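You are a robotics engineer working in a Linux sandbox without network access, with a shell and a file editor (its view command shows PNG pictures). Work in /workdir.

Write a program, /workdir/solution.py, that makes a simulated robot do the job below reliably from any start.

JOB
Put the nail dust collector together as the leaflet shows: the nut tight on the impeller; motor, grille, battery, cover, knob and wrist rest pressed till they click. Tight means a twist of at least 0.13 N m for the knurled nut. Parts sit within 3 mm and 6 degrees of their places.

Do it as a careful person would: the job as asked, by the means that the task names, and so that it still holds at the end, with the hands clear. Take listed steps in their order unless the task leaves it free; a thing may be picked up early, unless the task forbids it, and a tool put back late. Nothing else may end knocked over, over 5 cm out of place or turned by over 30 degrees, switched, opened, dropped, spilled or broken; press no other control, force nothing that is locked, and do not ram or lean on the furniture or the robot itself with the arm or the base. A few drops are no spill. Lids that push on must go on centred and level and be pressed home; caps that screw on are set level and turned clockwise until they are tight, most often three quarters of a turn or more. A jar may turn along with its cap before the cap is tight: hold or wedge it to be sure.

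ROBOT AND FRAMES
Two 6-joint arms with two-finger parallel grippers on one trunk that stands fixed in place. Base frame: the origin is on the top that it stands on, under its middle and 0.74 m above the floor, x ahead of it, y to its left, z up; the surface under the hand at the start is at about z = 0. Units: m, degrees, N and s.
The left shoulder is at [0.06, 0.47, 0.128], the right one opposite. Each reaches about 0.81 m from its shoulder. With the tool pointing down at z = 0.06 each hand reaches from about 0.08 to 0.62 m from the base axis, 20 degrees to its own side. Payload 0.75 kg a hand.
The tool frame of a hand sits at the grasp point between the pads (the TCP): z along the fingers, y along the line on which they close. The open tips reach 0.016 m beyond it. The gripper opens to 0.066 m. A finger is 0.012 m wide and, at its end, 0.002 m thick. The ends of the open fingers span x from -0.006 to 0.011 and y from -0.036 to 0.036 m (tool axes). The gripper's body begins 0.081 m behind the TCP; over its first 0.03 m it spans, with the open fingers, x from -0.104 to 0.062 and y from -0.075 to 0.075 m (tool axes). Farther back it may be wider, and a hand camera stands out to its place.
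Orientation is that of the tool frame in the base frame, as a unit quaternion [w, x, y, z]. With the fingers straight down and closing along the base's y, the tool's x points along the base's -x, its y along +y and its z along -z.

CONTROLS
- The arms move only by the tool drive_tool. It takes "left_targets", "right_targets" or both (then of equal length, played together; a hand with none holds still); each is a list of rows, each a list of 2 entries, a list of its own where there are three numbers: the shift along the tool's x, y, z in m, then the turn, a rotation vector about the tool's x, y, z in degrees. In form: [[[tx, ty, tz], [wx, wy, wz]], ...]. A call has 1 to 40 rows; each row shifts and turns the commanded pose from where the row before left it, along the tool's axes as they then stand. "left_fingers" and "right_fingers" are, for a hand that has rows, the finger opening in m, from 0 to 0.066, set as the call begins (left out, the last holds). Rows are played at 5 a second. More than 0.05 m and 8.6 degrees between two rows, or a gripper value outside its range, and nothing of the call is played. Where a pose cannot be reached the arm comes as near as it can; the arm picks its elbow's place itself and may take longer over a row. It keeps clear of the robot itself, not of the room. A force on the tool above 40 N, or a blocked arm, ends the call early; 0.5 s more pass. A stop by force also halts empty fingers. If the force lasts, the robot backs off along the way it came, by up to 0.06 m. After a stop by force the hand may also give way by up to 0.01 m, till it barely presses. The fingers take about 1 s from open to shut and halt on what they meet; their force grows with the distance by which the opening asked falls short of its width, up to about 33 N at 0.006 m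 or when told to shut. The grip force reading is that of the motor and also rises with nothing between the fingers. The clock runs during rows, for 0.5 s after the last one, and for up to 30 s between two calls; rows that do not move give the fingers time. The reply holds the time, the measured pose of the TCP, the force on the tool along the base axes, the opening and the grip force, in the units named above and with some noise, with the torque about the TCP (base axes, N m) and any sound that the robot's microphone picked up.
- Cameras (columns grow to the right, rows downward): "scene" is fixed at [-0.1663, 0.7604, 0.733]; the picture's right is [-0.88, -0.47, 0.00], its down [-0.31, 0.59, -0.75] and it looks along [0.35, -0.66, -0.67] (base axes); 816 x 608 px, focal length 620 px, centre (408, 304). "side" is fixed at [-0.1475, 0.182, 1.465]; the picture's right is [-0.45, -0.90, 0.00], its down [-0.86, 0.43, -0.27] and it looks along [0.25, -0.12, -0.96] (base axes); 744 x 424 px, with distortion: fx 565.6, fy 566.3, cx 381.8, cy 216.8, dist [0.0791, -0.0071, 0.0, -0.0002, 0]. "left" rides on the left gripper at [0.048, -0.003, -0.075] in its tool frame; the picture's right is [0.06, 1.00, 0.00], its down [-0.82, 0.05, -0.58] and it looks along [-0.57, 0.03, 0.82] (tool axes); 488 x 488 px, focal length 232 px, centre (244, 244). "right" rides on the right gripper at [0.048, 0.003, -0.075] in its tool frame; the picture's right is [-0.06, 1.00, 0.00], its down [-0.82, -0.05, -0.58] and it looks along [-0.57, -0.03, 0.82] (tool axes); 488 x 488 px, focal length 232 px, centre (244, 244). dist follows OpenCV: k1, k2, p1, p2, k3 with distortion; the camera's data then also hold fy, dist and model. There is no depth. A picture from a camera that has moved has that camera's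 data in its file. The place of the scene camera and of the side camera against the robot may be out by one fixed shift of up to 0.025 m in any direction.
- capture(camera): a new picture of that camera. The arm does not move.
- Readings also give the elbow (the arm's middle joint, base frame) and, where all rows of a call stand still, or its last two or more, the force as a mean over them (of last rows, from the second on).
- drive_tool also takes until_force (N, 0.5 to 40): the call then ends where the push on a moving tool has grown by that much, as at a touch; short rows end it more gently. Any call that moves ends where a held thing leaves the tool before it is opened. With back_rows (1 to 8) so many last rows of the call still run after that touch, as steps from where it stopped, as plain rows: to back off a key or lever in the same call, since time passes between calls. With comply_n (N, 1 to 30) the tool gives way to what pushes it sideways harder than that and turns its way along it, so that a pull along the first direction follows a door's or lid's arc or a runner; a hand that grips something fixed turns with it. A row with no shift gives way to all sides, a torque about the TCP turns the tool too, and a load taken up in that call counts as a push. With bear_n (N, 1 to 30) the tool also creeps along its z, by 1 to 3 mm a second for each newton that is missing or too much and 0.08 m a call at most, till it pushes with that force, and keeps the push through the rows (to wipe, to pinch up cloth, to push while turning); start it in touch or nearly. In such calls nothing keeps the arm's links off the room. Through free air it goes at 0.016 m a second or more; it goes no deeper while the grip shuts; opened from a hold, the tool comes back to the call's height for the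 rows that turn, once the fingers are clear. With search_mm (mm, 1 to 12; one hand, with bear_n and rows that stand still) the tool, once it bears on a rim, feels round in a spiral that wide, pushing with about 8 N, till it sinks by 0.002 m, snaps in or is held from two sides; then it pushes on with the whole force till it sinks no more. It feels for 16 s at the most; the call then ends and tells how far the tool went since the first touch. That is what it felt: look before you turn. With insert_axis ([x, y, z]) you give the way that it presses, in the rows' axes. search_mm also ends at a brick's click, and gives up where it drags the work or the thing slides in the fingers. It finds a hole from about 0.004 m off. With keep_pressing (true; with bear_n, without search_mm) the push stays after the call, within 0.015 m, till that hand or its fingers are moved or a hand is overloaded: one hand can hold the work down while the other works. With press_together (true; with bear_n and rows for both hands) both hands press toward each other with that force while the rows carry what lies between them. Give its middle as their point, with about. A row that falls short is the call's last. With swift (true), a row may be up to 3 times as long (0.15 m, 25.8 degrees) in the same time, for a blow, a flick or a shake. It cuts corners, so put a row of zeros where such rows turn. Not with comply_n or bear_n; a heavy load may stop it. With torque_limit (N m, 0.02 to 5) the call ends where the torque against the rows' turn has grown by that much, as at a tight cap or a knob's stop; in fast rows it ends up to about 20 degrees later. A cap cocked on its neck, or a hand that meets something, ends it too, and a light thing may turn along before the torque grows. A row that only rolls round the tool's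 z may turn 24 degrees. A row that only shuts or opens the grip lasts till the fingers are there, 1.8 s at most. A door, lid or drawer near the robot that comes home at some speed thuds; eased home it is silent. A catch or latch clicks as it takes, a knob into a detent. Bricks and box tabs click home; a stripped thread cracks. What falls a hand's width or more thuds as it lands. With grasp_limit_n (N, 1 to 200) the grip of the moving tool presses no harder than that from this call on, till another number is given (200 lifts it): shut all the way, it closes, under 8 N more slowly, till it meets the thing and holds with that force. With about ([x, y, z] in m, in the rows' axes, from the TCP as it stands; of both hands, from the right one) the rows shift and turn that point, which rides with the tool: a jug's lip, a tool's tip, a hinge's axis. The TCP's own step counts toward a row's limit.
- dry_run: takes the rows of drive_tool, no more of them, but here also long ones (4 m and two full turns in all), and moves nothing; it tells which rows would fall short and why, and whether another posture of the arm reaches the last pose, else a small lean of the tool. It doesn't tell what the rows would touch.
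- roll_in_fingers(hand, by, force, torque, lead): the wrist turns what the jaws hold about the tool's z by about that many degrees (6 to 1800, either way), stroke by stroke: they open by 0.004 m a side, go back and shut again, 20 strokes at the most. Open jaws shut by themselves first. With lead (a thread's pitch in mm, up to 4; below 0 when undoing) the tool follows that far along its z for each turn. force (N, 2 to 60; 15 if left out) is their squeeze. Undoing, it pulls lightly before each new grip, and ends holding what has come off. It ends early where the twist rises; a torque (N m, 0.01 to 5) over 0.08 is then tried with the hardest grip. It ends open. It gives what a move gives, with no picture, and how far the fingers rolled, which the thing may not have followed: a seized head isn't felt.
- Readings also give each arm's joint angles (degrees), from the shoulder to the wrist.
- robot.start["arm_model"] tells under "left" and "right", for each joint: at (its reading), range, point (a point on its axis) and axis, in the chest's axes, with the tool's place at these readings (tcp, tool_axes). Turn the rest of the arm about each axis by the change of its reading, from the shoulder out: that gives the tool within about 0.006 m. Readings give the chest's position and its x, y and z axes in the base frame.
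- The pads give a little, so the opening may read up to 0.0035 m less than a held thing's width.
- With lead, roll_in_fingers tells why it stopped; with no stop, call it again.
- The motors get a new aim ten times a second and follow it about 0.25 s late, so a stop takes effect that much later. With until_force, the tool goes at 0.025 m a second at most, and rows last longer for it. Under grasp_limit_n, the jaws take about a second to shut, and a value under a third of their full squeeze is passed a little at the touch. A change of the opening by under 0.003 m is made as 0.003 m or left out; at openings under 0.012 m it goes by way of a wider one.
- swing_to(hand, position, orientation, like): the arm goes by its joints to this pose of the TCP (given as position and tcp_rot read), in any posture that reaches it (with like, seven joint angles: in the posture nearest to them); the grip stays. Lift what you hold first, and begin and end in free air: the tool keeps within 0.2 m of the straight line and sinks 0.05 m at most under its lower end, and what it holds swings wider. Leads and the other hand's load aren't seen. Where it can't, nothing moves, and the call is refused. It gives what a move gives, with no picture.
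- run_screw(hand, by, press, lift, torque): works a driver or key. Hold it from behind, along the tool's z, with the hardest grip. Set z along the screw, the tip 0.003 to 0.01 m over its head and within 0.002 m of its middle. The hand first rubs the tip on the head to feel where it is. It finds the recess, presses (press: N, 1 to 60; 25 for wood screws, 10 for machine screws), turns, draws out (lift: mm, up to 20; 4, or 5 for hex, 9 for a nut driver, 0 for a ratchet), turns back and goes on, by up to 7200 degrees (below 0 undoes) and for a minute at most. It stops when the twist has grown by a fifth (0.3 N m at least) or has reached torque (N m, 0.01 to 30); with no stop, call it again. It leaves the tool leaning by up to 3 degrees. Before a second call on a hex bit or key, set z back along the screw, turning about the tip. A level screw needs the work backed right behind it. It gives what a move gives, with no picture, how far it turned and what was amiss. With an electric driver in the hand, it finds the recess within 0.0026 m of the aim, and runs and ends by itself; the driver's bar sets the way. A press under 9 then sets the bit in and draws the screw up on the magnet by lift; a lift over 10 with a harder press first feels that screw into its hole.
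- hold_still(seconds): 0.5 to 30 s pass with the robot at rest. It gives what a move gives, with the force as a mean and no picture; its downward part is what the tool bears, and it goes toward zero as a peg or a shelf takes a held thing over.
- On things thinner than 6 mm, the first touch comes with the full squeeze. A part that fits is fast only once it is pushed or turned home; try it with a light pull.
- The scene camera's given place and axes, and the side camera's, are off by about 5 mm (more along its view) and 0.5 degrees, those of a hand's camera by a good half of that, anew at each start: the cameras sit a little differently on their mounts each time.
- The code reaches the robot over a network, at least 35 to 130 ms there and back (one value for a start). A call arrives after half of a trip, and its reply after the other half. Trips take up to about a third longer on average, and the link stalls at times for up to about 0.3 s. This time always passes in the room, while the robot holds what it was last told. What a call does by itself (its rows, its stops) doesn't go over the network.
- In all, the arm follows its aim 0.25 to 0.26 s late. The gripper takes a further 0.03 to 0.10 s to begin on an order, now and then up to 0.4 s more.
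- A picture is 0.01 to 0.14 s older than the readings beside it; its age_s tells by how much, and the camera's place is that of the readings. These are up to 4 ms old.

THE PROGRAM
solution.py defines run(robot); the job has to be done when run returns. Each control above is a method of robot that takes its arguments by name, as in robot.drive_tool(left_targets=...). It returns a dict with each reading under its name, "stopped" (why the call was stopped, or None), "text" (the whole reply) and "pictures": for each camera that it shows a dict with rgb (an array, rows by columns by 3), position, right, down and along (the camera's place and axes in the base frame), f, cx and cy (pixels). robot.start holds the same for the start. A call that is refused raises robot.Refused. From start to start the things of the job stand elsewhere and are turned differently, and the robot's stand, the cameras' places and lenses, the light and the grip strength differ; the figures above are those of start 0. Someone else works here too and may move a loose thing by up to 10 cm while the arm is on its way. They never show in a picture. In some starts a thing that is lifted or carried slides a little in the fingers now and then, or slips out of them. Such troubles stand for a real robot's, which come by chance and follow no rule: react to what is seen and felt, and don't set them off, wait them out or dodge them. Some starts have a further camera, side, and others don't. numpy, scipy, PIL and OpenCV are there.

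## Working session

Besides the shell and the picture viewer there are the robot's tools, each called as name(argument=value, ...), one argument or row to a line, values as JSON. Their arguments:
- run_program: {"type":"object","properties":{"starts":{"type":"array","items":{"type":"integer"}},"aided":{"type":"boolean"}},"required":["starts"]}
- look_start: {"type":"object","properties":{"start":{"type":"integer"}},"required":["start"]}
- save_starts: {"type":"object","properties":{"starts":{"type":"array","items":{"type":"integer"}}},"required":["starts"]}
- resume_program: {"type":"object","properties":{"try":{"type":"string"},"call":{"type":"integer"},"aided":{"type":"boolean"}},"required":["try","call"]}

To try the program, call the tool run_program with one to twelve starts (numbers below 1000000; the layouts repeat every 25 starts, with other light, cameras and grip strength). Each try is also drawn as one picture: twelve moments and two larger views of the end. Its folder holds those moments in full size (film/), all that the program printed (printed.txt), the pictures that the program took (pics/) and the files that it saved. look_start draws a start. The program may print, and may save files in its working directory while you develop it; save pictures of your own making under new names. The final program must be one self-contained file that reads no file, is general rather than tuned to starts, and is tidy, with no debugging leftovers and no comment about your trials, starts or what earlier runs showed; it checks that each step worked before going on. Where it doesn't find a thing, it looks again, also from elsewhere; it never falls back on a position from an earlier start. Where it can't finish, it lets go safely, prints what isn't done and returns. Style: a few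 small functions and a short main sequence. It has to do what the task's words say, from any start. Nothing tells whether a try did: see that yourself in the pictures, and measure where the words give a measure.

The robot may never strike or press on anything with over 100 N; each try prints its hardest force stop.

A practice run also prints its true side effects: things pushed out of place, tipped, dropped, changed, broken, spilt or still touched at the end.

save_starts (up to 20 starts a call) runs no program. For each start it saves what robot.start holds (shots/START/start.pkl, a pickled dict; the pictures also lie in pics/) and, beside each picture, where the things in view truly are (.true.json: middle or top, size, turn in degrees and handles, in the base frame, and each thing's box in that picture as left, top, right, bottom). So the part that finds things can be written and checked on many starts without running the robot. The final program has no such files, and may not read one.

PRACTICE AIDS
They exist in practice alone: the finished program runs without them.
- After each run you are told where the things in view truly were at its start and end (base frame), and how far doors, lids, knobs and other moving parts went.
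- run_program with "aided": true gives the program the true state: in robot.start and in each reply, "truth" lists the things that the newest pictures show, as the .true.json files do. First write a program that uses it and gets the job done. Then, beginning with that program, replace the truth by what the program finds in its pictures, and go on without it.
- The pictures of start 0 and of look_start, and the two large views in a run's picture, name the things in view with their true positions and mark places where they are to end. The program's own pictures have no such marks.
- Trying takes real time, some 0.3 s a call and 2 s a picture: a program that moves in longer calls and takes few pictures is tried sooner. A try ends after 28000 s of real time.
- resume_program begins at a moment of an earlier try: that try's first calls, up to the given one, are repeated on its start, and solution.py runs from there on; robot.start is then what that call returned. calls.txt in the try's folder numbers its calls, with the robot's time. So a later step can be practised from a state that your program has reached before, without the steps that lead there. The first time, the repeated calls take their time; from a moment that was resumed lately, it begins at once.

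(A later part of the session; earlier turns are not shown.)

```bash
cd /workdir && cat src/f_bench.py src/g_plan.py
```

```text
# ---------------------------------------------------------------- the bench

FIXTURES = fixture_shape(), np.eye(4)
CARRY = 105
PARK = (0, 260, 290, 10)
SURVEY = [PARK, (45, 260, 290, 10), (90, 260, 290, 10), (95, 330, 280, -18), (62, 350, 280, -16), (25, 350, 280, -12)]
GAZES = [(260, 0, 25), (220, 60, 0), (180, 0, 0), (220, -60, 10), (200, -10, 35)]
BY_SIZE = "leaflet filter impeller grille rest battery nut cover knob motor".split()


def hand_points(opening):
    """Balls that fill the hand, in the tool's frame: rows of a centre and a radius."""
    finger = [(0, 1, 14.5, 1), (7.5, 1, 14.5, 1), (-3, 4, -5, 5), (7, 4, -5, 5), (-10, 11, -28, 10), (7, 11, -28, 10),
              (-17, 16, -52, 12), (13, 16, -52, 12), (-3, 14, -68, 14)]
    palm = [(10, 59, -89, 19), (-10, 59, -89, 19), (-3, 30, -89, 19), (-92, 12, -115, 20)]
    half = [(x, y + opening / 2, z, r) for x, y, z, r in finger] + palm
    stem = [(48, 0, -90, 14), (-60, 0, -130, 18), (-8, 0, -115, 34), (0, 0, -155, 38), (0, 0, -200, 38)]
    return np.vstack([half, np.multiply(half, (1, -1, 1, 1)), stem])


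def level(place):
    return at(*place[:2, 3], 0, heading(place[:, 0]))


class Bench:
    """The arms and what is known about the things on the table."""

    def __init__(self, robot):
        self.arms = [Arm(robot, side) for side in ("left", "right")]
        self.things = {thing.name: thing for thing in kit()}
        self.housing = self.things["housing"]
        self.fitted, self.shunned, self.cleared, self.searches = {}, [], set(), 0
        self.lost = self.tight = False

    def obstacles(self, *left_out):
        """Shapes and poses of the fixtures and of all known things but these."""
        for name, seat in self.fitted.items():
            self.things[name].place = self.housing.place @ seat
        return [FIXTURES] + [(thing.shape, thing.place) for thing in self.things.values()
                             if thing.place is not None and thing.name not in left_out]

    def click_due(self, thing):
        """Whether the thing has yet to snap in, or something has popped out again."""
        heard = "".join(arm.heard for arm in self.arms)
        return thing.clicks + heard.count("pop") > heard.count("snap")

    def unseat(self, thing, place):
        del self.fitted[thing.name]
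        thing.place = place
        raise Failure("it does not sit in its place")

    def room(self, points, *left_out):
        return room_among(self.obstacles(*left_out), points)

    def clearance(self, tools, balls, *left_out):
        """For each pose of the tool and each of these balls on it, how far it keeps from the obstacles and the table."""
        points = np.array([apply(tool, balls[:, :3]) for tool in tools])
        return np.minimum(self.room(points, *left_out), points[..., 2] + 2) - balls[:, 3]

    # ---- moving

    def station(self, arm, bearing, radius, height, tilt):
        inward = -np.sign(arm.pivots[0, 1])
        return arm.posture(at(*arm.pivots[0, :2], 0, inward * bearing) @ at(radius, 0, height) @ turn(Y, tilt) @ DOWN)

    def park(self, arm):
        q = self.station(arm, *PARK)
        if np.abs(q - arm.q).max() > 3 * DEG:
            self.travel(arm, q)

    def make_way(self, arm):
        self.park(self.arms[1 - self.arms.index(arm)])

    def travel(self, arm, q, opening=None):
        """Goes to a posture by the first route that keeps clear, or else by the clearest."""
        def raised(q):
            higher = arm.posture(at(z=50) @ arm.forward(q + arm.offset))
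            return q if higher is None else higher

        def drawn_in(q):
            return np.r_[q[0], self.station(arm, 0, 330, 230, 0)[1:5], q[5]]

        def margin(path):
            gaps = self.clearance([arm.forward(q + arm.offset) for q in path], balls, arm.load and arm.load.name).min(1)
            return min(0, gaps.min() - min(22, gaps[0] - 2, gaps[-1] - 2))

        balls = hand_points(max(arm.opening, opening or 0))
        if arm.load:
            corners = apply(arm.grip, arm.load.shape.edges[::4, :3])
            balls = np.r_[balls, np.c_[corners, np.ones(len(corners))]]
        start, end = (arm.q, raised(arm.q)), (raised(q), q)
        routes = [(arm.q, q), (*start, *end), (arm.q, drawn_in(arm.q), drawn_in(q), q),
                  (*start, drawn_in(arm.q), drawn_in(q), *end)]
        paths = [[step for leg in zip(route, route[1:]) for step in arm.ramp(*leg)] for route in routes]
        arm.follow(max(paths, key=margin), opening=opening)

    # ---- looking

    def scan(self, arm, shift):
        """Pictures of the arm's half of the table; with a shift, from other places."""
        views = []
        self.make_way(arm)
        for bearing, radius, height, tilt in SURVEY:
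            self.travel(arm, self.station(arm, bearing - 9 * shift, radius - 15 * shift, height, tilt), OPEN)
            views.append(arm.look())
        return views

    def behold(self, arm, gazes, spot=None):
        """Pictures of the housing, or of a spot, from these distances and sides; the hand leans as far as it needs to."""
        self.make_way(arm)
        for far, spin, least in gazes:
            point, inward = np.r_[self.housing.place[:2, 3] if spot is None else spot[:2], 69], -np.sign(arm.pivots[0, 1])
            for lean in range(least, 60, 5):
                tool = at(*point, arm.bearing(point)) @ turn(Y, -lean) @ turn(Z, spin * inward) @ DOWN
                tool = tool @ at(0.186 * far - 48, 0, 75 - 0.983 * far)
                q = arm.posture(tool)
                if q is not None and tool[2, 3] > 130 and self.clearance([tool], hand_points(OPEN)).min() > 30:
                    self.travel(arm, q, OPEN)
                    yield arm.look()
                    break

    def calibrate(self, sightings):
        """Finds the joints' offsets that make all sightings of the housing agree; tells whether they do."""
        start = level(sightings[0][0].camera @ sightings[0][1])

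        def errors(x):
            self.housing.place = start @ at(x[0], x[1], 0, x[2])
            for arm, offset in zip(self.arms, x[3:].reshape(2, 6)):
                arm.offset = offset * DEG
            misses = [untwist(inv(self.housing.place) @ view.camera @ seen) for view, seen in sightings]
            return np.r_[(misses / spread(0.6, 0.2)).ravel(), x[3:] / np.tile([1.2, 0.6, 0.6, 3, 3, 3], 2)]

        misses = errors(least_squares(errors, np.zeros(15), loss="soft_l1").x)[:-12].reshape(-1, 6)
        note("misses", misses=misses)  #dev
        return np.percentile(norm(misses[:, :3], axis=1), 75) < 5

    def sight(self, view):
        """The housing's pose in the frame of a camera whose own pose is still rough, or None."""
        arm, area = view.arm, (self.housing.place[:2, 3], (180, 180))
        known = arm.offset
        for roll, pitch in sorted(itertools.product((0, 3.5, -3.5), repeat=2), key=norm):
            arm.offset = known + np.radians([0, 0, 0, roll, pitch, 0])
            for frame, _ in itertools.islice(candidates([view], self.housing, self.housing.lies[0], area, ()), 4):
                place, match = fit(view, self.housing.shape, frame @ at(z=50), spread(4, (1.5, 1.5, 3)), at(z=-50))
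                if match > 0.5:
                    place, match = fit(view, self.housing.shape, place @ at(z=50), spread(2, 1.5), at(z=-50))
                if match > 0.7:
                    return inv(view.camera) @ place
        arm.offset = known
        return None

    def learn_arms(self):
        """Sights the housing with both hands; gives the pictures if they tell the arms' errors."""
        sightings, agreed = [], False
        for arm in self.arms:
            for view in self.behold(arm, GAZES):
                if (seen := self.sight(view)) is not None:
                    sightings.append((view, seen))
                    agreed = self.calibrate(sightings)
        enough = all(sum(view.arm is arm for view, _ in sightings) > 1 for arm in self.arms)
        return [view for view, _ in sightings if agreed and enough]

    def get_bearings(self):
        """Looks over the table, learns the arms' errors on the housing and finds the parts."""
        for shift in range(3):
            views = []
            for arm in self.arms:
                scan = self.scan(arm, shift)
                arm.mount, arm.hue = np.median([fit_mount(view)[0] for view in scan], 0), table_hue(scan)
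                views += scan
            self.housing.place = next(candidates(views, self.housing, self.housing.lies[0], TABLE, [FIXTURES]), [None])[0]
            if self.housing.place is not None and (near := self.learn_arms()):
                return self.take_stock(views + near)
        raise GiveUp("the housing is nowhere to be seen")

    def take_stock(self, views):
        """Finds all loose things anew; one that does not show is taken to lie where it was last seen."""
        loose = [self.things[name] for name in BY_SIZE if name not in self.fitted]
        known = [thing.place for thing in loose]
        for thing in loose:
            thing.place = None
        for thing, place in zip(loose, known):
            area = ((500, 0), (250, 400)) if thing.name == "leaflet" else TABLE
            found = locate(views, thing, area, self.obstacles())
            thing.place, thing.sure = found.place if found.sure > (FAINT if place is None else SURE) else place, found.sure


# ---------------------------------------------------------------- planning

Plan = namedtuple("Plan", "cost arm thing grip width goal aim", defaults=(None, None, None, None, None, "stand"))
NO_PLAN = Plan(np.inf)
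PLAY, HOVER = 10, 90
TILTS = (0, -12, 12, -24, 24, -36)


def lift_over(place):
    return max(CARRY - place[2, 3], 35)


def turns(period):
    return [at(yaw=yaw) for yaw in np.arange(0, 360, period or 15)]


def cheapest(plans):
    return min([NO_PLAN, *plans], key=lambda plan: plan.cost)


def grip_on(thing, tips):
    """The pose of a thing in the tool, from the pose of the fingertips on it; the nut is held on the wrist's axis."""
    return inv(tips @ DOWN @ at(-1.0 if thing.name == "nut" else -2.5, 0, -TIPS))


class Planner:
    """Chooses the arm, the grip and the way for one thing."""

    def __init__(self, bench, thing):
        self.bench, self.thing, self.strains = bench, thing, {}

    def strain(self, arm, place, grip, width):
        """How awkward it is to hold the thing at this place and over it; infinite if it can't be done."""
        tool = place @ inv(grip)
        key = (arm.side, *np.round(tool[:3].ravel() + 0.0003, 2))
        if key not in self.strains:
            self.strains[key] = np.inf
            tools = [at(z=z) @ tool for z in np.linspace(0, lift_over(place), 5)]
            q = arm.posture(tool)
            if q is not None and all(arm.posture(above) is not None for above in (tools[-1], tool @ at(z=-HOVER))):
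                balls = hand_points(width + PLAY)
                gaps = self.bench.clearance(tools + [tool @ at(z=-HOVER)], balls, self.thing.name)
                if gaps.min() > 0.5:
                    squeeze = max(0, 3 - gaps[:, balls[:, 3] > 6].min() / 5) ** 2
                    stretch = max(0, norm(apply(tool, -200 * Z) - arm.pivots[1]) - 530) / 60
                    failed = sum(norm(gap(tool, other) / spread(20, 20)) < 1 for other in self.bench.shunned)
                    self.strains[key] = squeeze + stretch + 2 * failed + (q[5] / 2) ** 2 + q[3] ** 2
        return self.strains[key]

    def best(self, start, goals, grips, width, extra):
        picks = [(extra + self.strain(arm, start, grip, width), arm, grip) for arm in self.bench.arms for grip in grips]
        return cheapest(Plan(cost + self.strain(arm, goal, grip, width), arm, self.thing, grip, width, goal)
                        for cost, arm, grip in picks if cost < np.inf for goal in goals)

    def carry(self, start, goals, tilts, shifts=(0,), leans=(0,)):
        """The best plan with the hand tilted, shifted along the thing and leant across it by one of these amounts."""
        thing, plan = self.thing, NO_PLAN
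        for lean, tilt, shift in itertools.product(leans, tilts, shifts):
            if (extra := abs(lean) / 3 + abs(tilt) / 12 + abs(shift) / 15) < plan.cost:
                height = max(thing.grip, 2 + (thing.width + PLAY) / 2 * abs(lean) * DEG) + 5 * abs(tilt) * DEG
                grips = [grip_on(thing, at(shift, 0, height) @ spin @ turn(X, lean) @ turn(Y, tilt))
                         for spin in turns(0 if thing.round else 180)]
                plan = cheapest([plan, self.best(start, goals, grips, thing.width, extra)])
        return plan

    def seat(self, start):
        thing = self.thing
        goals = [level(self.bench.housing.place) @ thing.seat @ spin for spin in turns(thing.lies[-1].period)]
        return self.carry(start, goals, (0,) if thing.name == "nut" else TILTS)._replace(aim="seat")

    def move(self, start, spot):
        dodges = () if self.thing.round else ((0, 22, -22), (0, 12, -12))
        return self.carry(start, [spot @ spin for spin in turns(30)], TILTS, *dodges)

    def tip(self, start, spot, holds):
        """The best plan to take a thing that does not stand upright to the spot, in one of these holds."""
        plans = []
        for tips, width, lean in holds:
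            foot = -apply(lean, self.thing.shape.hulls)[..., 2].min()
            goals = [spot @ spin @ at(z=foot) @ lean for spin in turns(30)]
            plans.append(self.best(start, goals, [grip_on(self.thing, tips)], width, norm(untwist(lean)[3:]) / DEG / 15))
        return cheapest(plans)

    def right(self, start, spot):
        return self.tip(start, spot, self.thing.footing()[0].rightings)

    def shift(self, start, spot):
        return self.tip(start, spot, self.thing.footing()[0].shifts)._replace(aim="shift")

    def free_spots(self):
        """Clear places on the table, those on the thing's way to the housing first."""
        spots = np.array([(x, y, 8) for x in range(-60, 440, 25) for y in range(-450, 451, 25)], float)
        room = self.bench.room(spots, self.thing.name)
        way = norm(spots - self.thing.place[:3, 3], axis=1) + 0.7 * norm(spots - self.bench.housing.place[:3, 3], axis=1)
        order = np.argsort(way - 3 * np.minimum(room, 80))
        return [at(*spots[k, :2]) for k in order if room[k] > self.thing.shape.radius + 25]

    def via(self, first, then):
        """The best plan of the first kind to a free spot from which there is one of the second kind."""
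        plans, barren = [], []
        for spot in self.free_spots():
            if len(plans) < 5 and all(norm(spot - other) > 40 for other in barren):
                plan = first(self.thing.place, spot)
                if plan.arm and (onward := then(plan.goal).cost) < np.inf:
                    plans.append(plan._replace(cost=plan.cost + onward + 0.1 * len(plans)))
                else:
                    barren.append(spot)
        return cheapest(plans)

    def aside(self):
        """A plan that takes the thing to a better place on the table."""
        upright = self.thing.upright()
        plan = self.via(self.move if upright else self.right, lambda goal: self.seat(level(goal)))
        return plan if plan.arm or upright else self.via(self.shift, lambda goal: self.right(goal, level(goal)))


def next_leg(bench, thing):
    """The next plan on the thing's way to its seat; while it is hemmed in, one that takes a neighbour away."""
    planner = Planner(bench, thing)
    plan = planner.seat(thing.place) if thing.upright() and not thing.aloft() else NO_PLAN
    if plan.arm or (plan := planner.aside()).arm:
        return plan
    gaps = {name: part.shape.distance(apply(inv(part.place), thing.place[:3, 3])) for name, part in bench.things.items()
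            if part.width and part.place is not None and part is not thing and name not in {*bench.fitted, *bench.cleared}}
    for name in sorted(gaps, key=gaps.get):
        if gaps[name] < 90 and (plan := Planner(bench, bench.things[name]).aside()).arm:
            return plan
    thing.place = None
    raise Failure("no hand can get at it")
```

```bash
cd /workdir && cat src/h_work.py src/i_fit.py
```

```text
# ---------------------------------------------------------------- handling

SEEN, CLEAR = 0.27, 0.5  # the matches from which a fitted shape is taken for the thing, and for its exact place


def measure(bench, thing, view, shift, degrees):
    """Corrects the place of a loose thing from a picture; gives the match, or 0 if it is not there."""
    (lie, frame), tilt = thing.footing(), degrees
    if not thing.aloft():
        frame, tilt = at(z=np.clip(frame[2, 3], -1, 1)) @ level(frame), 0.3
    slack = spread((shift, shift, shift / 2), (tilt, tilt, degrees))
    place, match = fit_lie(view, thing, lie, frame, slack, bench.obstacles(thing.name))
    note("measure", name=thing.name, place=place, prior=thing.place, match=match)  #dev
    if match < SEEN:
        return 0
    thing.place = place
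    return match


def watch_load(arm, view):
    """Checks that the hand still holds its load and learns how that lies in it."""
    thing, frame = arm.load, view.tool @ at(2.5, 0, 12)
    if arm.opening < 0.75 * arm.width - 1:
        arm.lose()
    body = inv(frame) @ view.tool @ arm.grip
    place, match = fit(view, thing.shape, frame, spread((1.5, 0.4, 1.5), (0.6, 1.5, 1.5)), body)
    if match < 0.6:
        wider = fit(view, thing.shape, frame, spread((3, 0.5, 3), (1, 4, 3)), body)
        place, match = wider if wider[1] > match + 0.1 else (place, match)
    note("load", name=arm.load.name, grip=inv(view.tool) @ place, prior=arm.grip, match=match, opening=arm.opening)  #dev
    if match < SEEN:
        raise Failure("it lies askew in the fingers")
    arm.grip = inv(view.tool) @ place


def watch_housing(bench, view, seat):
    """Measures the housing's pose as it seems from this hand, unless the load hides it."""
    housing, arm, centre = bench.housing, view.arm, at(*seat[:2, 3], 60)
    others = bench.obstacles("housing", "leaflet", arm.load and arm.load.name)[1:]
    others += [(arm.load.shape, view.tool @ arm.grip)] if arm.load else []
    shown = len(view.visible(housing.shape, housing.place, others))
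    for least, slack in ((35, spread(2.5, (0.7, 0.7, 1.5))), (70, spread((6, 6, 3), (0.7, 0.7, 3)))):
        if shown < least:
            note("hidden", shown=shown)  #dev
            return
        place, match = fit(view, housing.shape, level(housing.place) @ centre, slack, inv(centre), others, 0.1)
        note("housing", place=place, prior=housing.place, match=match, shown=shown)  #dev
        if match > 0.5:
            housing.place, bench.lost = place, False
            return
    bench.lost = True
    raise Failure("the housing is not where it was")


def look_on_housing(bench, thing, gazes):
    """Looks on the housing and in it for a thing that the table hardly shows, and checks the housing's place."""
    views = [view for arm in bench.arms for view in bench.behold(arm, gazes)]
    sought = replace(thing, colour=DARK if thing.colour is METAL else thing.colour)
    area, others = (bench.housing.place[:2, 3], (160, 160)), bench.obstacles(thing.name)
    if thing.sure < SURE:
        finds = [locate(views, sought, area, others, height) for height in (12, 26, 40, 46, 54, 61, 69, 76, 83)]
        if thing.name == "motor":
            finds += [locate_in_well(view, thing, bench.housing.place @ at(*WELL, 12), others) for view in views]
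        for sought.place, _, sure in finds:
            if sure > max(thing.sure, FAINT) and np.median([measure(bench, sought, view, 3, 3) for view in views]) > SEEN:
                thing.place, thing.sure = sought.place, sure
    for view in views:
        with suppress(Failure):
            watch_housing(bench, view, at())


def search(bench, thing):
    """Looks over the table, at the thing's trace and into the housing, from other places each time, till both are found."""
    while thing.place is None or bench.lost:
        if bench.searches == 6:
            raise GiveUp("the housing is lost" if bench.lost else "it is nowhere within reach")
        bench.searches += 1
        shift = bench.searches % 3
        say("\nSEARCH")  #dev
        views = [view for arm in bench.arms for view in bench.scan(arm, shift)]
        if thing.trace is not None:
            views += [view for arm in bench.arms for view in bench.behold(arm, [GAZES[shift + 1]], thing.trace)]
        if bench.lost and (found := locate(views, bench.housing, TABLE, [FIXTURES])).match > 0.4:
            bench.housing.place = level(found.place)
        bench.take_stock(views)
        if thing.sure < SURE or bench.lost:
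            look_on_housing(bench, thing, GAZES[shift:shift + 2])


def inspect(bench, thing, view):
    """Finds from a near picture where and how the thing lies by now."""
    thing.trace = thing.place[:3, 3]
    match = measure(bench, thing, view, 4, 4)
    if match < 0.75:
        found = locate([view], thing, (thing.place[:2, 3], (140, 140)), bench.obstacles(thing.name))
        note("near", found=tuple(found))  #dev
        if found.sure > SURE and found.match > match + 0.15:
            thing.place = found.place
        elif not match:
            thing.place = None
    if thing.place is not None and thing.upright():
        thing.inverted = shows_holes(view, thing)


def approach(bench, wanted):
    """Brings a hand over the wanted thing, or over one that is in its way; gives the plan for that."""
    for _ in range(5):
        search(bench, wanted)
        plan = next_leg(bench, wanted)
        thing, planned = plan.thing, replace(plan.thing)
        bench.make_way(plan.arm)
        bench.travel(plan.arm, plan.arm.posture(thing.place @ inv(plan.grip) @ at(z=-HOVER)), OPEN)
        inspect(bench, thing, plan.arm.look())
        stays = thing.place is not None and norm(gap(planned.place, thing.place) / spread(9, 9)) < 1
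        if stays and thing.inverted == planned.inverted:
            return plan
    raise Failure("it does not stay where it is seen")


def pick(bench, plan):
    """Takes the thing, with a look before each step, and lifts it."""
    arm, thing = plan.arm, plan.thing
    top = apply(thing.place, thing.shape.edges[:, :3])[:, 2].max()
    tool = thing.place @ inv(plan.grip)
    bench.shunned.append(tool)
    back = at(z=(top + 10 - apply(tool, TIPS * Z)[2]) / tool[2, 2])
    arm.straight(tool @ back, opening=plan.width + PLAY)
    if not measure(bench, thing, arm.look(), 2, 2):
        raise Failure("it has been moved")
    tool = thing.place @ inv(plan.grip)
    tool = at(z=max(0, 1.8 - apply(tool, TIPS * Z)[2])) @ tool
    arm.settle(tool @ back, 1.0)
    arm.straight(tool, 8)
    arm.sink_to(apply(tool, TIPS * Z)[2])
    if not measure(bench, thing, arm.look(), 1.5, 1.5):
        raise Failure("it has been moved")
    grip = inv(arm.tool) @ thing.place
    note("pick", name=thing.name, err=gap(arm.tool, tool), tool=arm.tool)  #dev
    arm.fingers(0)
    thing.inverted = False
    arm.load, arm.width, arm.grip = thing, plan.width, at(0, -apply(grip @ inv(plan.grip), TIPS * Z)[1], 0) @ grip
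    watch_load(arm, arm.look())
    bench.shunned.pop()
    rise(arm)
    watch_load(arm, arm.look())


def rise(arm):
    """Lifts the hand straight up till it, or its load, is at the height for carrying, or as far as it reaches."""
    height = (arm.tool @ (arm.grip if arm.load else at(z=TIPS + 25)))[2, 3]
    for lift in np.arange(CARRY - height, 5, -10):
        if arm.posture(at(z=lift) @ arm.tool) is not None:
            return arm.straight(at(z=lift) @ arm.tool, 15)


def carry(bench, plan, opening=None):
    bench.make_way(plan.arm)
    bench.travel(plan.arm, plan.arm.posture(at(z=lift_over(plan.goal)) @ plan.goal @ inv(plan.grip)), opening)


def let_go(arm):
    arm.load = None
    arm.fingers(arm.opening + PLAY + 2)


def set_down(plan):
    arm, thing = plan.arm, plan.thing
    foot = apply(plan.goal, thing.shape.hulls)[..., 2].min()
    arm.straight(at(z=20 - foot) @ plan.goal @ inv(arm.grip), 20)
    arm.straight(at(z=-1 - foot) @ plan.goal @ inv(arm.grip), 8, learn=0)
    thing.place = plan.goal if plan.aim == "shift" else level(plan.goal)
    let_go(arm)
    arm.straight(arm.tool @ at(z=-HOVER), 20)


# ---------------------------------------------------------------- fitting

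ORDER = "motor impeller nut filter grille battery cover knob rest".split()
LOOSE = "impeller", "filter"
STROKE, SNUG, TIGHT = 45, 0.1, 0.2


def way_from(bench, arm, seat):
    return gap(bench.housing.place @ seat, arm.tool @ arm.grip)[:3]


def watch(bench, arm, seat):
    """Looks at the load and the housing; gives the load's way from this pose in the housing."""
    view = arm.look()
    watch_load(arm, view)
    watch_housing(bench, view, seat)
    return way_from(bench, arm, seat)


def tap(bench, arm, mouth, spot):
    """Lowers the load onto its guide, so far off the mouth; gives where it stops."""
    for _ in range(2):
        watch(bench, arm, mouth)
        if not arm.settle(at(*spot) @ bench.housing.place @ mouth, 0.5, arm.grip, 5):
            break
    arm.dip(way_from(bench, arm, mouth)[2] - spot[2] + 7)
    return watch(bench, arm, mouth)


def gauge(bench, arm, mouth):
    """Sets the load down beside the middle of its guide, and gives how far the camera misjudges its place."""
    ray = (arm.tool @ arm.mount - arm.tool @ arm.grip)[:3, 3]
    error = tap(bench, arm, mouth, 4 * arm.tool[:3, 1])[2] * ray / ray[2]
    say("gauge", error.round(1))  #dev
    arm.dip(-7)
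    return error


def is_down(bench, arm, seat):
    return arm.load.sits(arm.tool @ arm.grip, bench.housing.place @ seat)


def slides_in(bench, arm, seat):
    """Lowers a load that seems to have entered its guide, and shoves it off the rim if it hangs there."""
    if arm.load.name == "nut":
        return True
    arm.straight(at(z=-2 - way_from(bench, arm, seat)[2]) @ arm.tool, 6, learn=0)
    say("in", way_from(bench, arm, seat).round(1))  #dev
    if not is_down(bench, arm, seat):
        aside = way_from(bench, arm, seat) * (1, 1, 0)
        arm.push(-aside * min(3, 5 / norm(aside)))
        arm.dip(min(7, watch(bench, arm, seat)[2] + 2))
        say("SHOVE", way_from(bench, arm, seat).round(1), is_down(bench, arm, seat))  #dev
    return is_down(bench, arm, seat)


def enter(bench, arm, seat):
    """Tries the load on its guide at one spot after another, and then feels round for it; tells whether it went in."""
    thing, spots = arm.load, np.random.default_rng(0).normal(0, (0.8, 0.8, 0), (400, 3))
    mouth, within = seat @ at(z=thing.entry), max(-2, 5.5 - thing.entry)
    watch(bench, arm, mouth)
    arm.settle(bench.housing.place @ mouth, 1.5, arm.grip, 11)
    error = gauge(bench, arm, mouth) if thing.name == "nut" else np.zeros(3)
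    for _ in range(4 if thing.clicks else 7):
        spot = spots[np.exp(-2 * norm(spots[:, None] - spots, axis=2) ** 2).sum(1).argmax()]
        way = tap(bench, arm, mouth, spot + error) - error
        note("tap", name=arm.load.name, way=way, spot=spot, force=arm.force)  #dev
        say("tap", way.round(1))  #dev
        if way[2] < within and slides_in(bench, arm, seat):
            return True
        spots = spots[norm((spots - way)[:, :2], axis=1) > 0.6]
        arm.dip(min(-7, way_from(bench, arm, mouth)[2] - 6))
    arm.settle(at(*error) @ bench.housing.place @ mouth, 0.5, arm.grip, 5)
    arm.feel_round(6)
    press(bench, arm, thing)
    say("search")  #dev
    clicked = thing.clicks and not bench.click_due(thing)
    return clicked or watch(bench, arm, mouth)[2] - error[2] < -2 and slides_in(bench, arm, seat)


def press(bench, arm, thing):
    """Pushes harder and harder till the snap is heard."""
    for force in (18, 27, 35):
        if bench.click_due(thing):
            arm.push((np.clip(arm.force[2], 0, 8) - force) * Z)
            say("p", force)  #dev


def goes_home(bench, arm, seat):
    """Presses the load; if it does not click, it has to be down in its guide at least."""
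    press(bench, arm, arm.load)
    if not (arm.load.clicks and bench.click_due(arm.load)):
        return True
    watch(bench, arm, seat)
    say("UNCLICKED", way_from(bench, arm, seat).round(1), is_down(bench, arm, seat))  #dev
    return is_down(bench, arm, seat)


def tighten(arm, idle):
    """Turns on in small steps; tells whether the twist, beyond the joint's idle reading, has come up to TIGHT."""
    arm.fingers(0)
    twists = [0] * 4
    while len(twists) < 28 and np.mean(twists[-4:]) < TIGHT:
        arm.play([arm.rolled(arm.aim, 1.5 * len(twists) - 4 - STROKE)], rest=0)
        twists.append(arm.torque - idle)
    say("tighten", np.round(twists[4:], 2), round(idle, 2), round(arm.opening, 1))  #dev
    return np.mean(twists[-4:]) >= TIGHT or np.mean(twists[-8:]) > 0.8 * TIGHT


def screw(bench, arm, nut):
    """Runs the nut down and tightens it where the strokes stall.

    The strokes are short and the fingers close across the arm, where it gives easily: so they do not prise the motor out.
    """
    height, home, idle = (bench.housing.place @ nut.seat)[2, 3] + nut.grip + TIPS, arm.aim, []
    down = np.linalg.solve(arm.levers(at()), np.r_[-Z, 0, 0, 0])
    for stroke in range(48):
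        squeeze = 7 if 0 < stroke < 20 else 18
        push = np.outer(np.sin(np.linspace(0, np.pi, 13)), arm.lead(-squeeze / 4 * Z))
        aims = np.linspace(arm.aim, arm.rolled(home, STROKE), 13) + push
        free = arm.play(aims[1:], rest=0, opening=0, squeeze=squeeze, torque_limit=SNUG)
        idle += [arm.torque] if free else []
        say("%.0f" % (arm.tool[2, 3] - height), *["STALL"] * (not free), *["POP"] * bench.click_due(nut))  #dev
        if bench.click_due(nut):
            arm.fingers(0)
            press(bench, arm, nut)
        arm.play([arm.aim, arm.aim, arm.rolled(home, -STROKE)], rest=0, opening=nut.width + PLAY)
        home = home + down * np.clip(0.4 * (arm.tool[2, 3] - height), -2, 2)
        arm.fingers(0, 4)
        if arm.opening < nut.width - 3:
            raise Failure("the fingers find no hold on it")
        if (stroke > 28 and stroke % 2 or not free) and tighten(arm, np.median(idle or SNUG)):
            bench.tight = True
            return
    raise GiveUp("it does not come tight")


def insert(bench, plan):
    arm, thing, seat = plan.arm, plan.thing, inv(level(bench.housing.place)) @ plan.goal
    checkpoint(bench, "over " + thing.name, goal=plan.goal, side=arm.side)  #dev
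    try:
        if not (enter(bench, arm, seat) and goes_home(bench, arm, seat)):
            bench.lost = True
            raise Failure("it does not go in")
        arm.load = None
    finally:
        if arm.load is None:  # if it has slipped out here, its seat is the first place to look
            bench.fitted[thing.name], thing.place = seat, plan.goal
    if thing.name == "nut":
        screw(bench, arm, thing)
        press(bench, arm, thing)
    let_go(arm)
    rise(arm)


def revisit(bench, thing):
    """Looks from over its seat whether the thing lies there; gives the hand that looked and its hold on the thing."""
    search(bench, thing)
    seat = bench.fitted[thing.name]
    plan = Planner(bench, thing).seat(level(bench.housing.place) @ seat)
    if plan.arm is None:
        raise GiveUp("no hand can get at it")
    carry(bench, plan._replace(goal=level(bench.housing.place) @ seat), OPEN)
    view = plan.arm.look()
    watch_housing(bench, view, seat)
    goal = bench.housing.place @ seat
    place, match = fit(view, thing.shape, goal, spread((1.5, 1.5, 2.5), 1.5), others=bench.obstacles(thing.name))
    way = gap(goal, place)
    note("after", name=thing.name, seat=seat, way=way, match=match, place=place)  #dev
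    say("seen", way[:3].round(1), round(norm(way[3:]) / DEG), round(match, 2))  #dev
    if match < CLEAR or not thing.sits(place, goal) or thing.name in LOOSE and way[2] > 1.2:
        bench.unseat(thing, place if match > CLEAR else None)
    return plan.arm, goal @ inv(plan.grip)


def secure(bench, thing):
    """Sees to it that a thing which has been put in its seat lies flat there, is tight or has clicked."""
    if thing.name in LOOSE:
        revisit(bench, thing)
    if thing.name == "nut" and not bench.tight:
        arm, hold = revisit(bench, thing)
        arm.fingers(thing.width + PLAY)
        arm.settle(hold, 0.6, over=20)
        arm.dip(20)
        screw(bench, arm, thing)
        let_go(arm)
        rise(arm)
    for force in (8, 25, 25):
        if bench.click_due(thing):
            arm, hold = revisit(bench, thing)
            arm.fingers(12)
            arm.settle(hold, 1.0, over=38)
            arm.feel_round(force)
            press(bench, arm, thing)
            say("poke", gap(hold, arm.tool)[:3].round(1))  #dev
            rise(arm)
    if bench.click_due(thing) and thing.clicks:
        bench.unseat(thing, None)
    if bench.click_due(thing):
        raise GiveUp("a part under it has come loose")
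    say(*[arm.heard for arm in bench.arms])  #dev
    for arm in bench.arms:
        arm.heard = ""


def back_off(bench, way_out):
    """Brings the hands out into the open and a load back onto the table."""
    for arm in bench.arms:
        if arm.load is None and arm.squeeze > 5:
            let_go(arm)
        rise(arm)
        if arm.load:
            carry(bench, way_out)
            set_down(way_out)


def install(bench, thing):
    """Takes the thing to its seat leg by leg, and begins anew when a step fails."""
    way_out, trouble, bench.searches = None, False, 0
    for _ in range(14):
        try:
            if trouble:
                back_off(bench, way_out)
                trouble = False
            if thing.name in bench.fitted:
                return secure(bench, thing)
            checkpoint(bench, thing.name)  #dev
            plan = approach(bench, thing)
            say("\n" + plan.thing.name, plan.arm.side[0], round(plan.cost, 1), plan.aim, plan.width, round(plan.arm.reply["time"]))  #dev
            way_out = plan._replace(goal=thing.place) if plan.aim == "seat" else plan
            pick(bench, plan)
            carry(bench, plan)
            if plan.aim == "seat":
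                insert(bench, plan)
            else:
                watch_load(plan.arm, plan.arm.look())
                set_down(plan)
                bench.cleared.add(plan.thing.name)
        except Failure as failure:
            print(f"Trouble with the {thing.name}: {failure}.")
            trouble = True
    raise GiveUp("all tries failed")


def run(robot):
    bench, left = Bench(robot), list(ORDER)
    try:
        bench.get_bearings()
        note("cal", o=[a.offset for a in bench.arms], m=[a.mount for a in bench.arms], H=bench.housing.place)  #dev
        while left:
            install(bench, bench.things[left[0]])
            left.pop(0)
    except (Failure, GiveUp, robot.Refused) as failure:
        print(f"Not done: {', '.join(left)} ({failure}).")
    for arm in bench.arms:
        with suppress(Failure, robot.Refused):
            arm.fingers(arm.opening + PLAY)
            rise(arm)
            bench.park(arm)
```

```bash
cd /workdir && grep -n "" runs/032_start64/printed.txt | sed -n '1,400p' | awk -F: '{print}' | cut -c1-190 | sed -n '60,330p'
```

```text
(no output)
```

```bash
cd /workdir && ls runs/032_start64 && wc runs/032_start64/printed.txt && cut -c1-1200 runs/032_start64/printed.txt | head -80; cat dev/t34.py; cat dev/sh.py; cat dev/x_flip.py
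```

```text
calls.txt
film
film.png
log.pkl
marks.pkl
marks.txt
pics
printed.txt
solution.py
  37  445 2182 runs/032_start64/printed.txt

motor r 13.0 stand 29 140; 
motor l 4.5 seat 29 189; tap [0.3 -1.1 -0.7]; in [0.4 -1.3 5.2]; SHOVE [0.4 -1.7 5. ] False; tap [-0.3 0.1 -5.4]; in [-0.4 0.  0.5]; p 18; snap ; 
impeller l 0.2 seat 23.4 280; tap [-0.6 0.8 -7.3]; in [0.1 0.5 -1. ]; seen [-0.4 -0.3 -1.8] 0 0.69;  ; 
nut r 2.5 stand 24 363; 
nut l 2.4 seat 24 404; gauge [0.5 -0.8 -1.7]; tap [-0.2 0.4 -4. ]; 5; 1; -0; -1; -1; -1; -1; -1; -1; -1; -1; -0; -0; -0; 0; 0; 0; 0; -0; 0; -0; -0; -0; -1; -0 STALL; tighten [0.23 0.25 0.22 0.24] 0.08 22.4;  ; 
filter l 0.2 seat 17.2 713; tap [-0.3 0.4 -4.7]; in [-0.1 -0.2 -0.6]; seen [0.6 -0.4 -0.9] 1 0.79;  ; 
grille l 0.0 seat 32.9 766; tap [-0.5 1.3 -2.7]; in [-0.3 1.1 2.2]; SHOVE [-0.6 0.6 1.9] True; p 18; p 27; snap ; 
battery l 1.1 seat 38 818; Trouble with the battery: it slipped out of the fingers.
seen [-1.2 -1.6 2.9] 2 0.52; p 18; p 27; p 35; poke [-6.  4.1 27.2]; seen [-0.6 -4.3 6.2] 2 0.54; Trouble with the battery: it does not sit in its place.

battery l 1.1 stand 38 912; Trouble with the battery: it slipped out of the fingers.

SEARCH; 
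battery l 0.3 seat 38 1028; tap [2.2 0.8 4.5]; tap [-1.9 -0.4 7.2]; tap [-2.2 -0.9 7.5]; tap [-1.1 -0.8 5.5]; p 18; p 27; p 35; search; Trouble with the battery: it does not go in.

SEARCH; 
battery l 0.3 seat 38 1398; Trouble with the battery: it slipped out of the fingers.

SEARCH; 
battery r 2.9 seat 38 1526; Trouble with the battery: it slipped out of the fingers.

SEARCH; 
battery l 4.0 stand 38 1651; 
battery l 0.3 seat 38 1685; tap [0.7 -1.2 4.5]; tap [-1.7 0.7 6.4]; tap [0.8 -1.  4.6]; tap [-1.8 -0.5 6.3]; p 18; p 27; p 35; search; Trouble with the battery: it does not go in.

SEARCH; 
battery l 0.3 seat 38 2030; Trouble with the battery: it has been moved.

battery r 3.8 seat 38 2054; tap [-0.4 -0.7 1.4]; tap [-2.5 0.8 1.6]; tap [-2.  0.4 2. ]; tap [3.7 0.1 1.1]; p 18; p 27; p 35; search; Trouble with the battery: it lies askew in the fingers.

battery l 5.6 stand 38 2308; Trouble with the battery: it slipped out of the fingers.

SEARCH; Trouble with the battery: no hand can get at it.
Not done: battery, cover, knob, rest (it is nowhere within reach).

calls 1038 time 2417 cpu 289 MB 361
exec(open('/workdir/dev/off.py').read())
L,arms,V=replay(sys.argv[1]);lo,hi=int(sys.argv[2]),int(sys.argv[3]);k=0;last=None
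for n,kw,r in L[1:]:
    if n=='note':continue
    k+=1
    if lo<=k<=hi:
        T=r.get('truth');T=T['things'] if isinstance(T,dict) else T
        if T:
            s=' | '.join(f"{t['name'].split()[-1]} {np.round(np.array(t['centre'])*1e3,1).tolist()} {t['yaw']}" for t in T if t['name'].split()[-1] in sys.argv[4:])
            if s!=last or r.get('heard'):print(k,n[:4],s,r.get('heard') or '')
            last=s
exec(open('/workdir/dev/off.py').read())
L,arms,V=replay(sys.argv[1]);lo,hi=int(sys.argv[2]),int(sys.argv[3]);V=[v for v in V if lo<=v.call<=hi]
cols=int(sys.argv[4]) if len(sys.argv)>4 else 4
sheet(V,cols,1500//cols,crop=int(sys.argv[5]) if len(sys.argv)>5 else None);print(len(V))


# dev: practises rare recoveries
FORCE = [False]
def legs(bench, thing, n=5):
    way_out, trouble, bench.searches = None, False, 0
    for _ in range(n):
        try:
            if trouble:
                back_off(bench, way_out); trouble = False
            checkpoint(bench, thing.name)
            plan = approach(bench, thing)
            say("\n" + plan.thing.name, plan.arm.side[0], round(plan.cost, 1), plan.aim, plan.width, 'call', COUNT[0], 'z', thing.place[2, 2].round(1), 'inv', thing.inverted)
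            if plan.aim == 'seat': return plan
            way_out = plan
            pick(bench, plan); carry(bench, plan); watch_load(plan.arm, plan.arm.look()); set_down(plan)
        except Failure as failure:
            print(f"Trouble with the {thing.name}: {failure}."); trouble = True
    back_off(bench, way_out)
    raise GiveUp('legs')
def fall(bench, plan, goals):
    arm = plan.arm
    for goal in goals:
        tool = goal @ inv(plan.grip)
        q = arm.posture(tool)
        if q is not None and abs(q[3]) < 70 * DEG and bench.clearance([tool], hand_points(OPEN), plan.thing.name).min() > 8:
            break
    else:
        say('no goal'); return
    pick(bench, plan)
    bench.travel(arm, q); arm.fingers(arm.opening + 16); say('\nDROP', COUNT[0], goal[:3, 3].round())
    with suppress(Failure): arm.lose()
    rise(arm)
def guarded(bench, f):
    try: f()
    except (Failure, GiveUp, bench.arms[0].robot.Refused) as failure:
        print(f"Not done: ({failure}).")
        bench.lost = False
        for arm in bench.arms:
            arm.heard = ""
            with suppress(Failure, arm.robot.Refused):
                let_go(arm); rise(arm); bench.park(arm)
def run(robot):
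    bench = Bench(robot)
    rng = np.random.default_rng(int(robot.start['pictures']['left']['rgb'].sum()))
    bench.get_bearings()
    note("cal", o=[a.offset for a in bench.arms], m=[a.mount for a in bench.arms], H=bench.housing.place)
    rest, motor = bench.things['rest'], bench.things['motor']
    def flips():
        rest.inverted = True
        legs(bench, rest, 5)
    def side():
        plan = approach(bench, rest)
        if plan.aim != 'seat': return
        fall(bench, plan, (spot @ spin @ at(z=88) @ turn(X, 82) for spot in Planner(bench, rest).free_spots()[:40] for spin in turns(30)))
        legs(bench, rest, 4)
    def shaft():
        approach(bench, motor)
        P = Planner(bench, motor); holds = [h for h in motor.footing()[0].shifts if h[1] < 10]
        plan = P.via(lambda s, g: P.tip(s, g, holds)._replace(aim='shift'), lambda goal: P.right(goal, level(goal)))
        if plan.arm:
            bench.make_way(plan.arm); bench.travel(plan.arm, plan.arm.posture(motor.place @ inv(plan.grip) @ at(z=-HOVER)), OPEN)
            inspect(bench, motor, plan.arm.look()); say('\nSHAFT', COUNT[0])
            pick(bench, plan); say('opening', plan.arm.opening); carry(bench, plan); watch_load(plan.arm, plan.arm.look()); set_down(plan)
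    def well():
        plan = legs(bench, motor)
        off = rng.normal(0, 12, 2)
        fall(bench, plan, (at(*off) @ at(z=rng.uniform(60, 100)) @ plan.goal for _ in range(5)))
        install(bench, motor)
    for f in (flips, side, side):
        guarded(bench, f)
    for arm in bench.arms:
        bench.park(arm)
```

```bash
cd /workdir && OMP_NUM_THREADS=1 python dev/t34.py 032_start64 345 1040 pack | head -90
```

```text
345 capt pack [478.0, 131.0, 21.0] 143.0 
348 driv pack [478.0, 131.0, 21.0] 143.0 snap
362 driv pack [475.0, 133.0, 121.0] 143.0 
364 driv pack [311.0, 29.0, 124.0] -90.0 
366 driv pack [310.0, 30.0, 102.0] -90.0 
367 driv pack [306.0, 27.0, 102.0] -90.0 
368 driv pack [307.0, 30.0, 97.0] -90.0 
369 driv pack [308.0, 28.0, 97.0] -90.0 
371 driv pack [308.0, 28.0, 98.0] -90.0 
372 driv pack [308.0, 28.0, 97.0] -90.0 
373 driv pack [307.0, 30.0, 97.0] -90.0 
374 driv pack [308.0, 28.0, 97.0] -90.0 
375 driv pack [311.0, 33.0, 89.0] -84.0 
383 driv pack [311.0, 33.0, 88.0] -84.0 
388 driv pack [308.0, 31.0, 79.0] -90.0 
391 driv pack [308.0, 30.0, 79.0] -90.0 
401 driv pack [308.0, 29.0, 79.0] -90.0 
405 driv pack [308.0, 29.0, 125.0] -89.0 
407 driv pack [145.0, 47.0, 120.0] -169.0 
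408 capt pack [145.0, 48.0, 120.0] -168.0 
409 driv pack [151.0, 46.0, 19.0] -179.0 
451 driv pack [152.0, 46.0, 19.0] -175.0 
452 capt pack [152.0, 46.0, 19.0] -176.0 
453 driv pack [152.0, 50.0, 112.0] -82.0 
455 driv pack [314.0, 28.0, 121.0] 102.0 
457 driv pack [317.0, 29.0, 95.0] -179.0 
458 driv pack [316.0, 27.0, 102.0] 161.0 
459 driv pack [316.0, 28.0, 98.0] 166.0 
461 driv pack [316.0, 26.0, 92.0] 164.0 
462 driv pack [317.0, 27.0, 89.0] 121.0 
463 driv pack [315.0, 27.0, 89.0] 120.0 
465 driv pack [317.0, 27.0, 89.0] 120.0 
466 driv pack [317.0, 28.0, 89.0] 122.0 
467 driv pack [316.0, 27.0, 89.0] 120.0 
472 driv pack [316.0, 28.0, 89.0] 120.0 
474 driv pack [317.0, 29.0, 89.0] 129.0 
475 driv pack [318.0, 29.0, 89.0] -135.0 
476 driv pack [319.0, 29.0, 89.0] 121.0 
479 driv pack [320.0, 29.0, 89.0] 121.0 
480 driv pack [320.0, 29.0, 89.0] 122.0 
481 driv pack [320.0, 29.0, 89.0] 125.0 
482 driv pack [320.0, 31.0, 89.0] -150.0 
483 driv pack [320.0, 32.0, 89.0] -118.0 
484 driv pack [319.0, 30.0, 89.0] -119.0 
485 driv pack [320.0, 30.0, 89.0] -122.0 
486 driv pack [320.0, 30.0, 89.0] -119.0 
487 capt pack [320.0, 30.0, 89.0] -120.0 
488 driv pack [320.0, 30.0, 89.0] -123.0 
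489 capt pack [320.0, 30.0, 89.0] -124.0 
490 driv pack [320.0, 30.0, 89.0] -122.0 
491 driv pack [320.0, 30.0, 89.0] 159.0 
492 driv pack [317.0, 28.0, 89.0] 120.0 
493 driv pack [317.0, 29.0, 89.0] -108.0 
494 driv pack [318.0, 28.0, 89.0] 170.0 
495 driv pack [318.0, 28.0, 89.0] 124.0 
496 driv pack [318.0, 28.0, 89.0] 134.0 
497 driv pack [318.0, 30.0, 89.0] -120.0 
498 driv pack [318.0, 30.0, 89.0] -117.0 
499 driv pack [318.0, 30.0, 89.0] -128.0 
500 driv pack [318.0, 30.0, 89.0] -123.0 
501 driv pack [319.0, 30.0, 89.0] -142.0 
502 capt pack [319.0, 30.0, 89.0] -140.0 
503 driv pack [319.0, 27.0, 89.0] 121.0 
504 driv pack [319.0, 28.0, 89.0] 121.0 
506 driv pack [320.0, 28.0, 89.0] 129.0 
508 driv pack [320.0, 28.0, 89.0] 176.0 
509 capt pack [320.0, 28.0, 89.0] 172.0 
510 driv pack [319.0, 27.0, 89.0] 120.0 
511 driv pack [320.0, 28.0, 89.0] 122.0 
512 driv pack [321.0, 28.0, 89.0] 124.0 
514 driv pack [321.0, 27.0, 89.0] 119.0 
515 driv pack [322.0, 27.0, 89.0] 123.0 
516 driv pack [322.0, 27.0, 89.0] -118.0 
517 driv pack [323.0, 27.0, 89.0] -109.0 
518 driv pack [323.0, 27.0, 89.0] 132.0 
519 driv pack [320.0, 28.0, 89.0] 120.0 
520 driv pack [322.0, 27.0, 89.0] 120.0 
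521 driv pack [323.0, 27.0, 89.0] 121.0 
523 driv pack [323.0, 28.0, 89.0] 122.0 
526 driv pack [324.0, 28.0, 89.0] 137.0 
528 driv pack [324.0, 28.0, 89.0] 119.0 
530 driv pack [324.0, 28.0, 89.0] 121.0 
531 driv pack [324.0, 28.0, 89.0] 123.0 
532 driv pack [326.0, 29.0, 89.0] 124.0 
534 driv pack [326.0, 28.0, 89.0] 129.0 
535 driv pack [328.0, 27.0, 89.0] 123.0 
536 driv pack [328.0, 27.0, 89.0] 135.0 
537 driv pack [329.0, 27.0, 89.0] 131.0 
538 driv pack [329.0, 27.0, 89.0] 139.0 
539 driv pack [329.0, 28.0, 89.0] 149.0 Exception ignored on flushing sys.stdout:
BrokenPipeError: [Errno 32] Broken pipe
```

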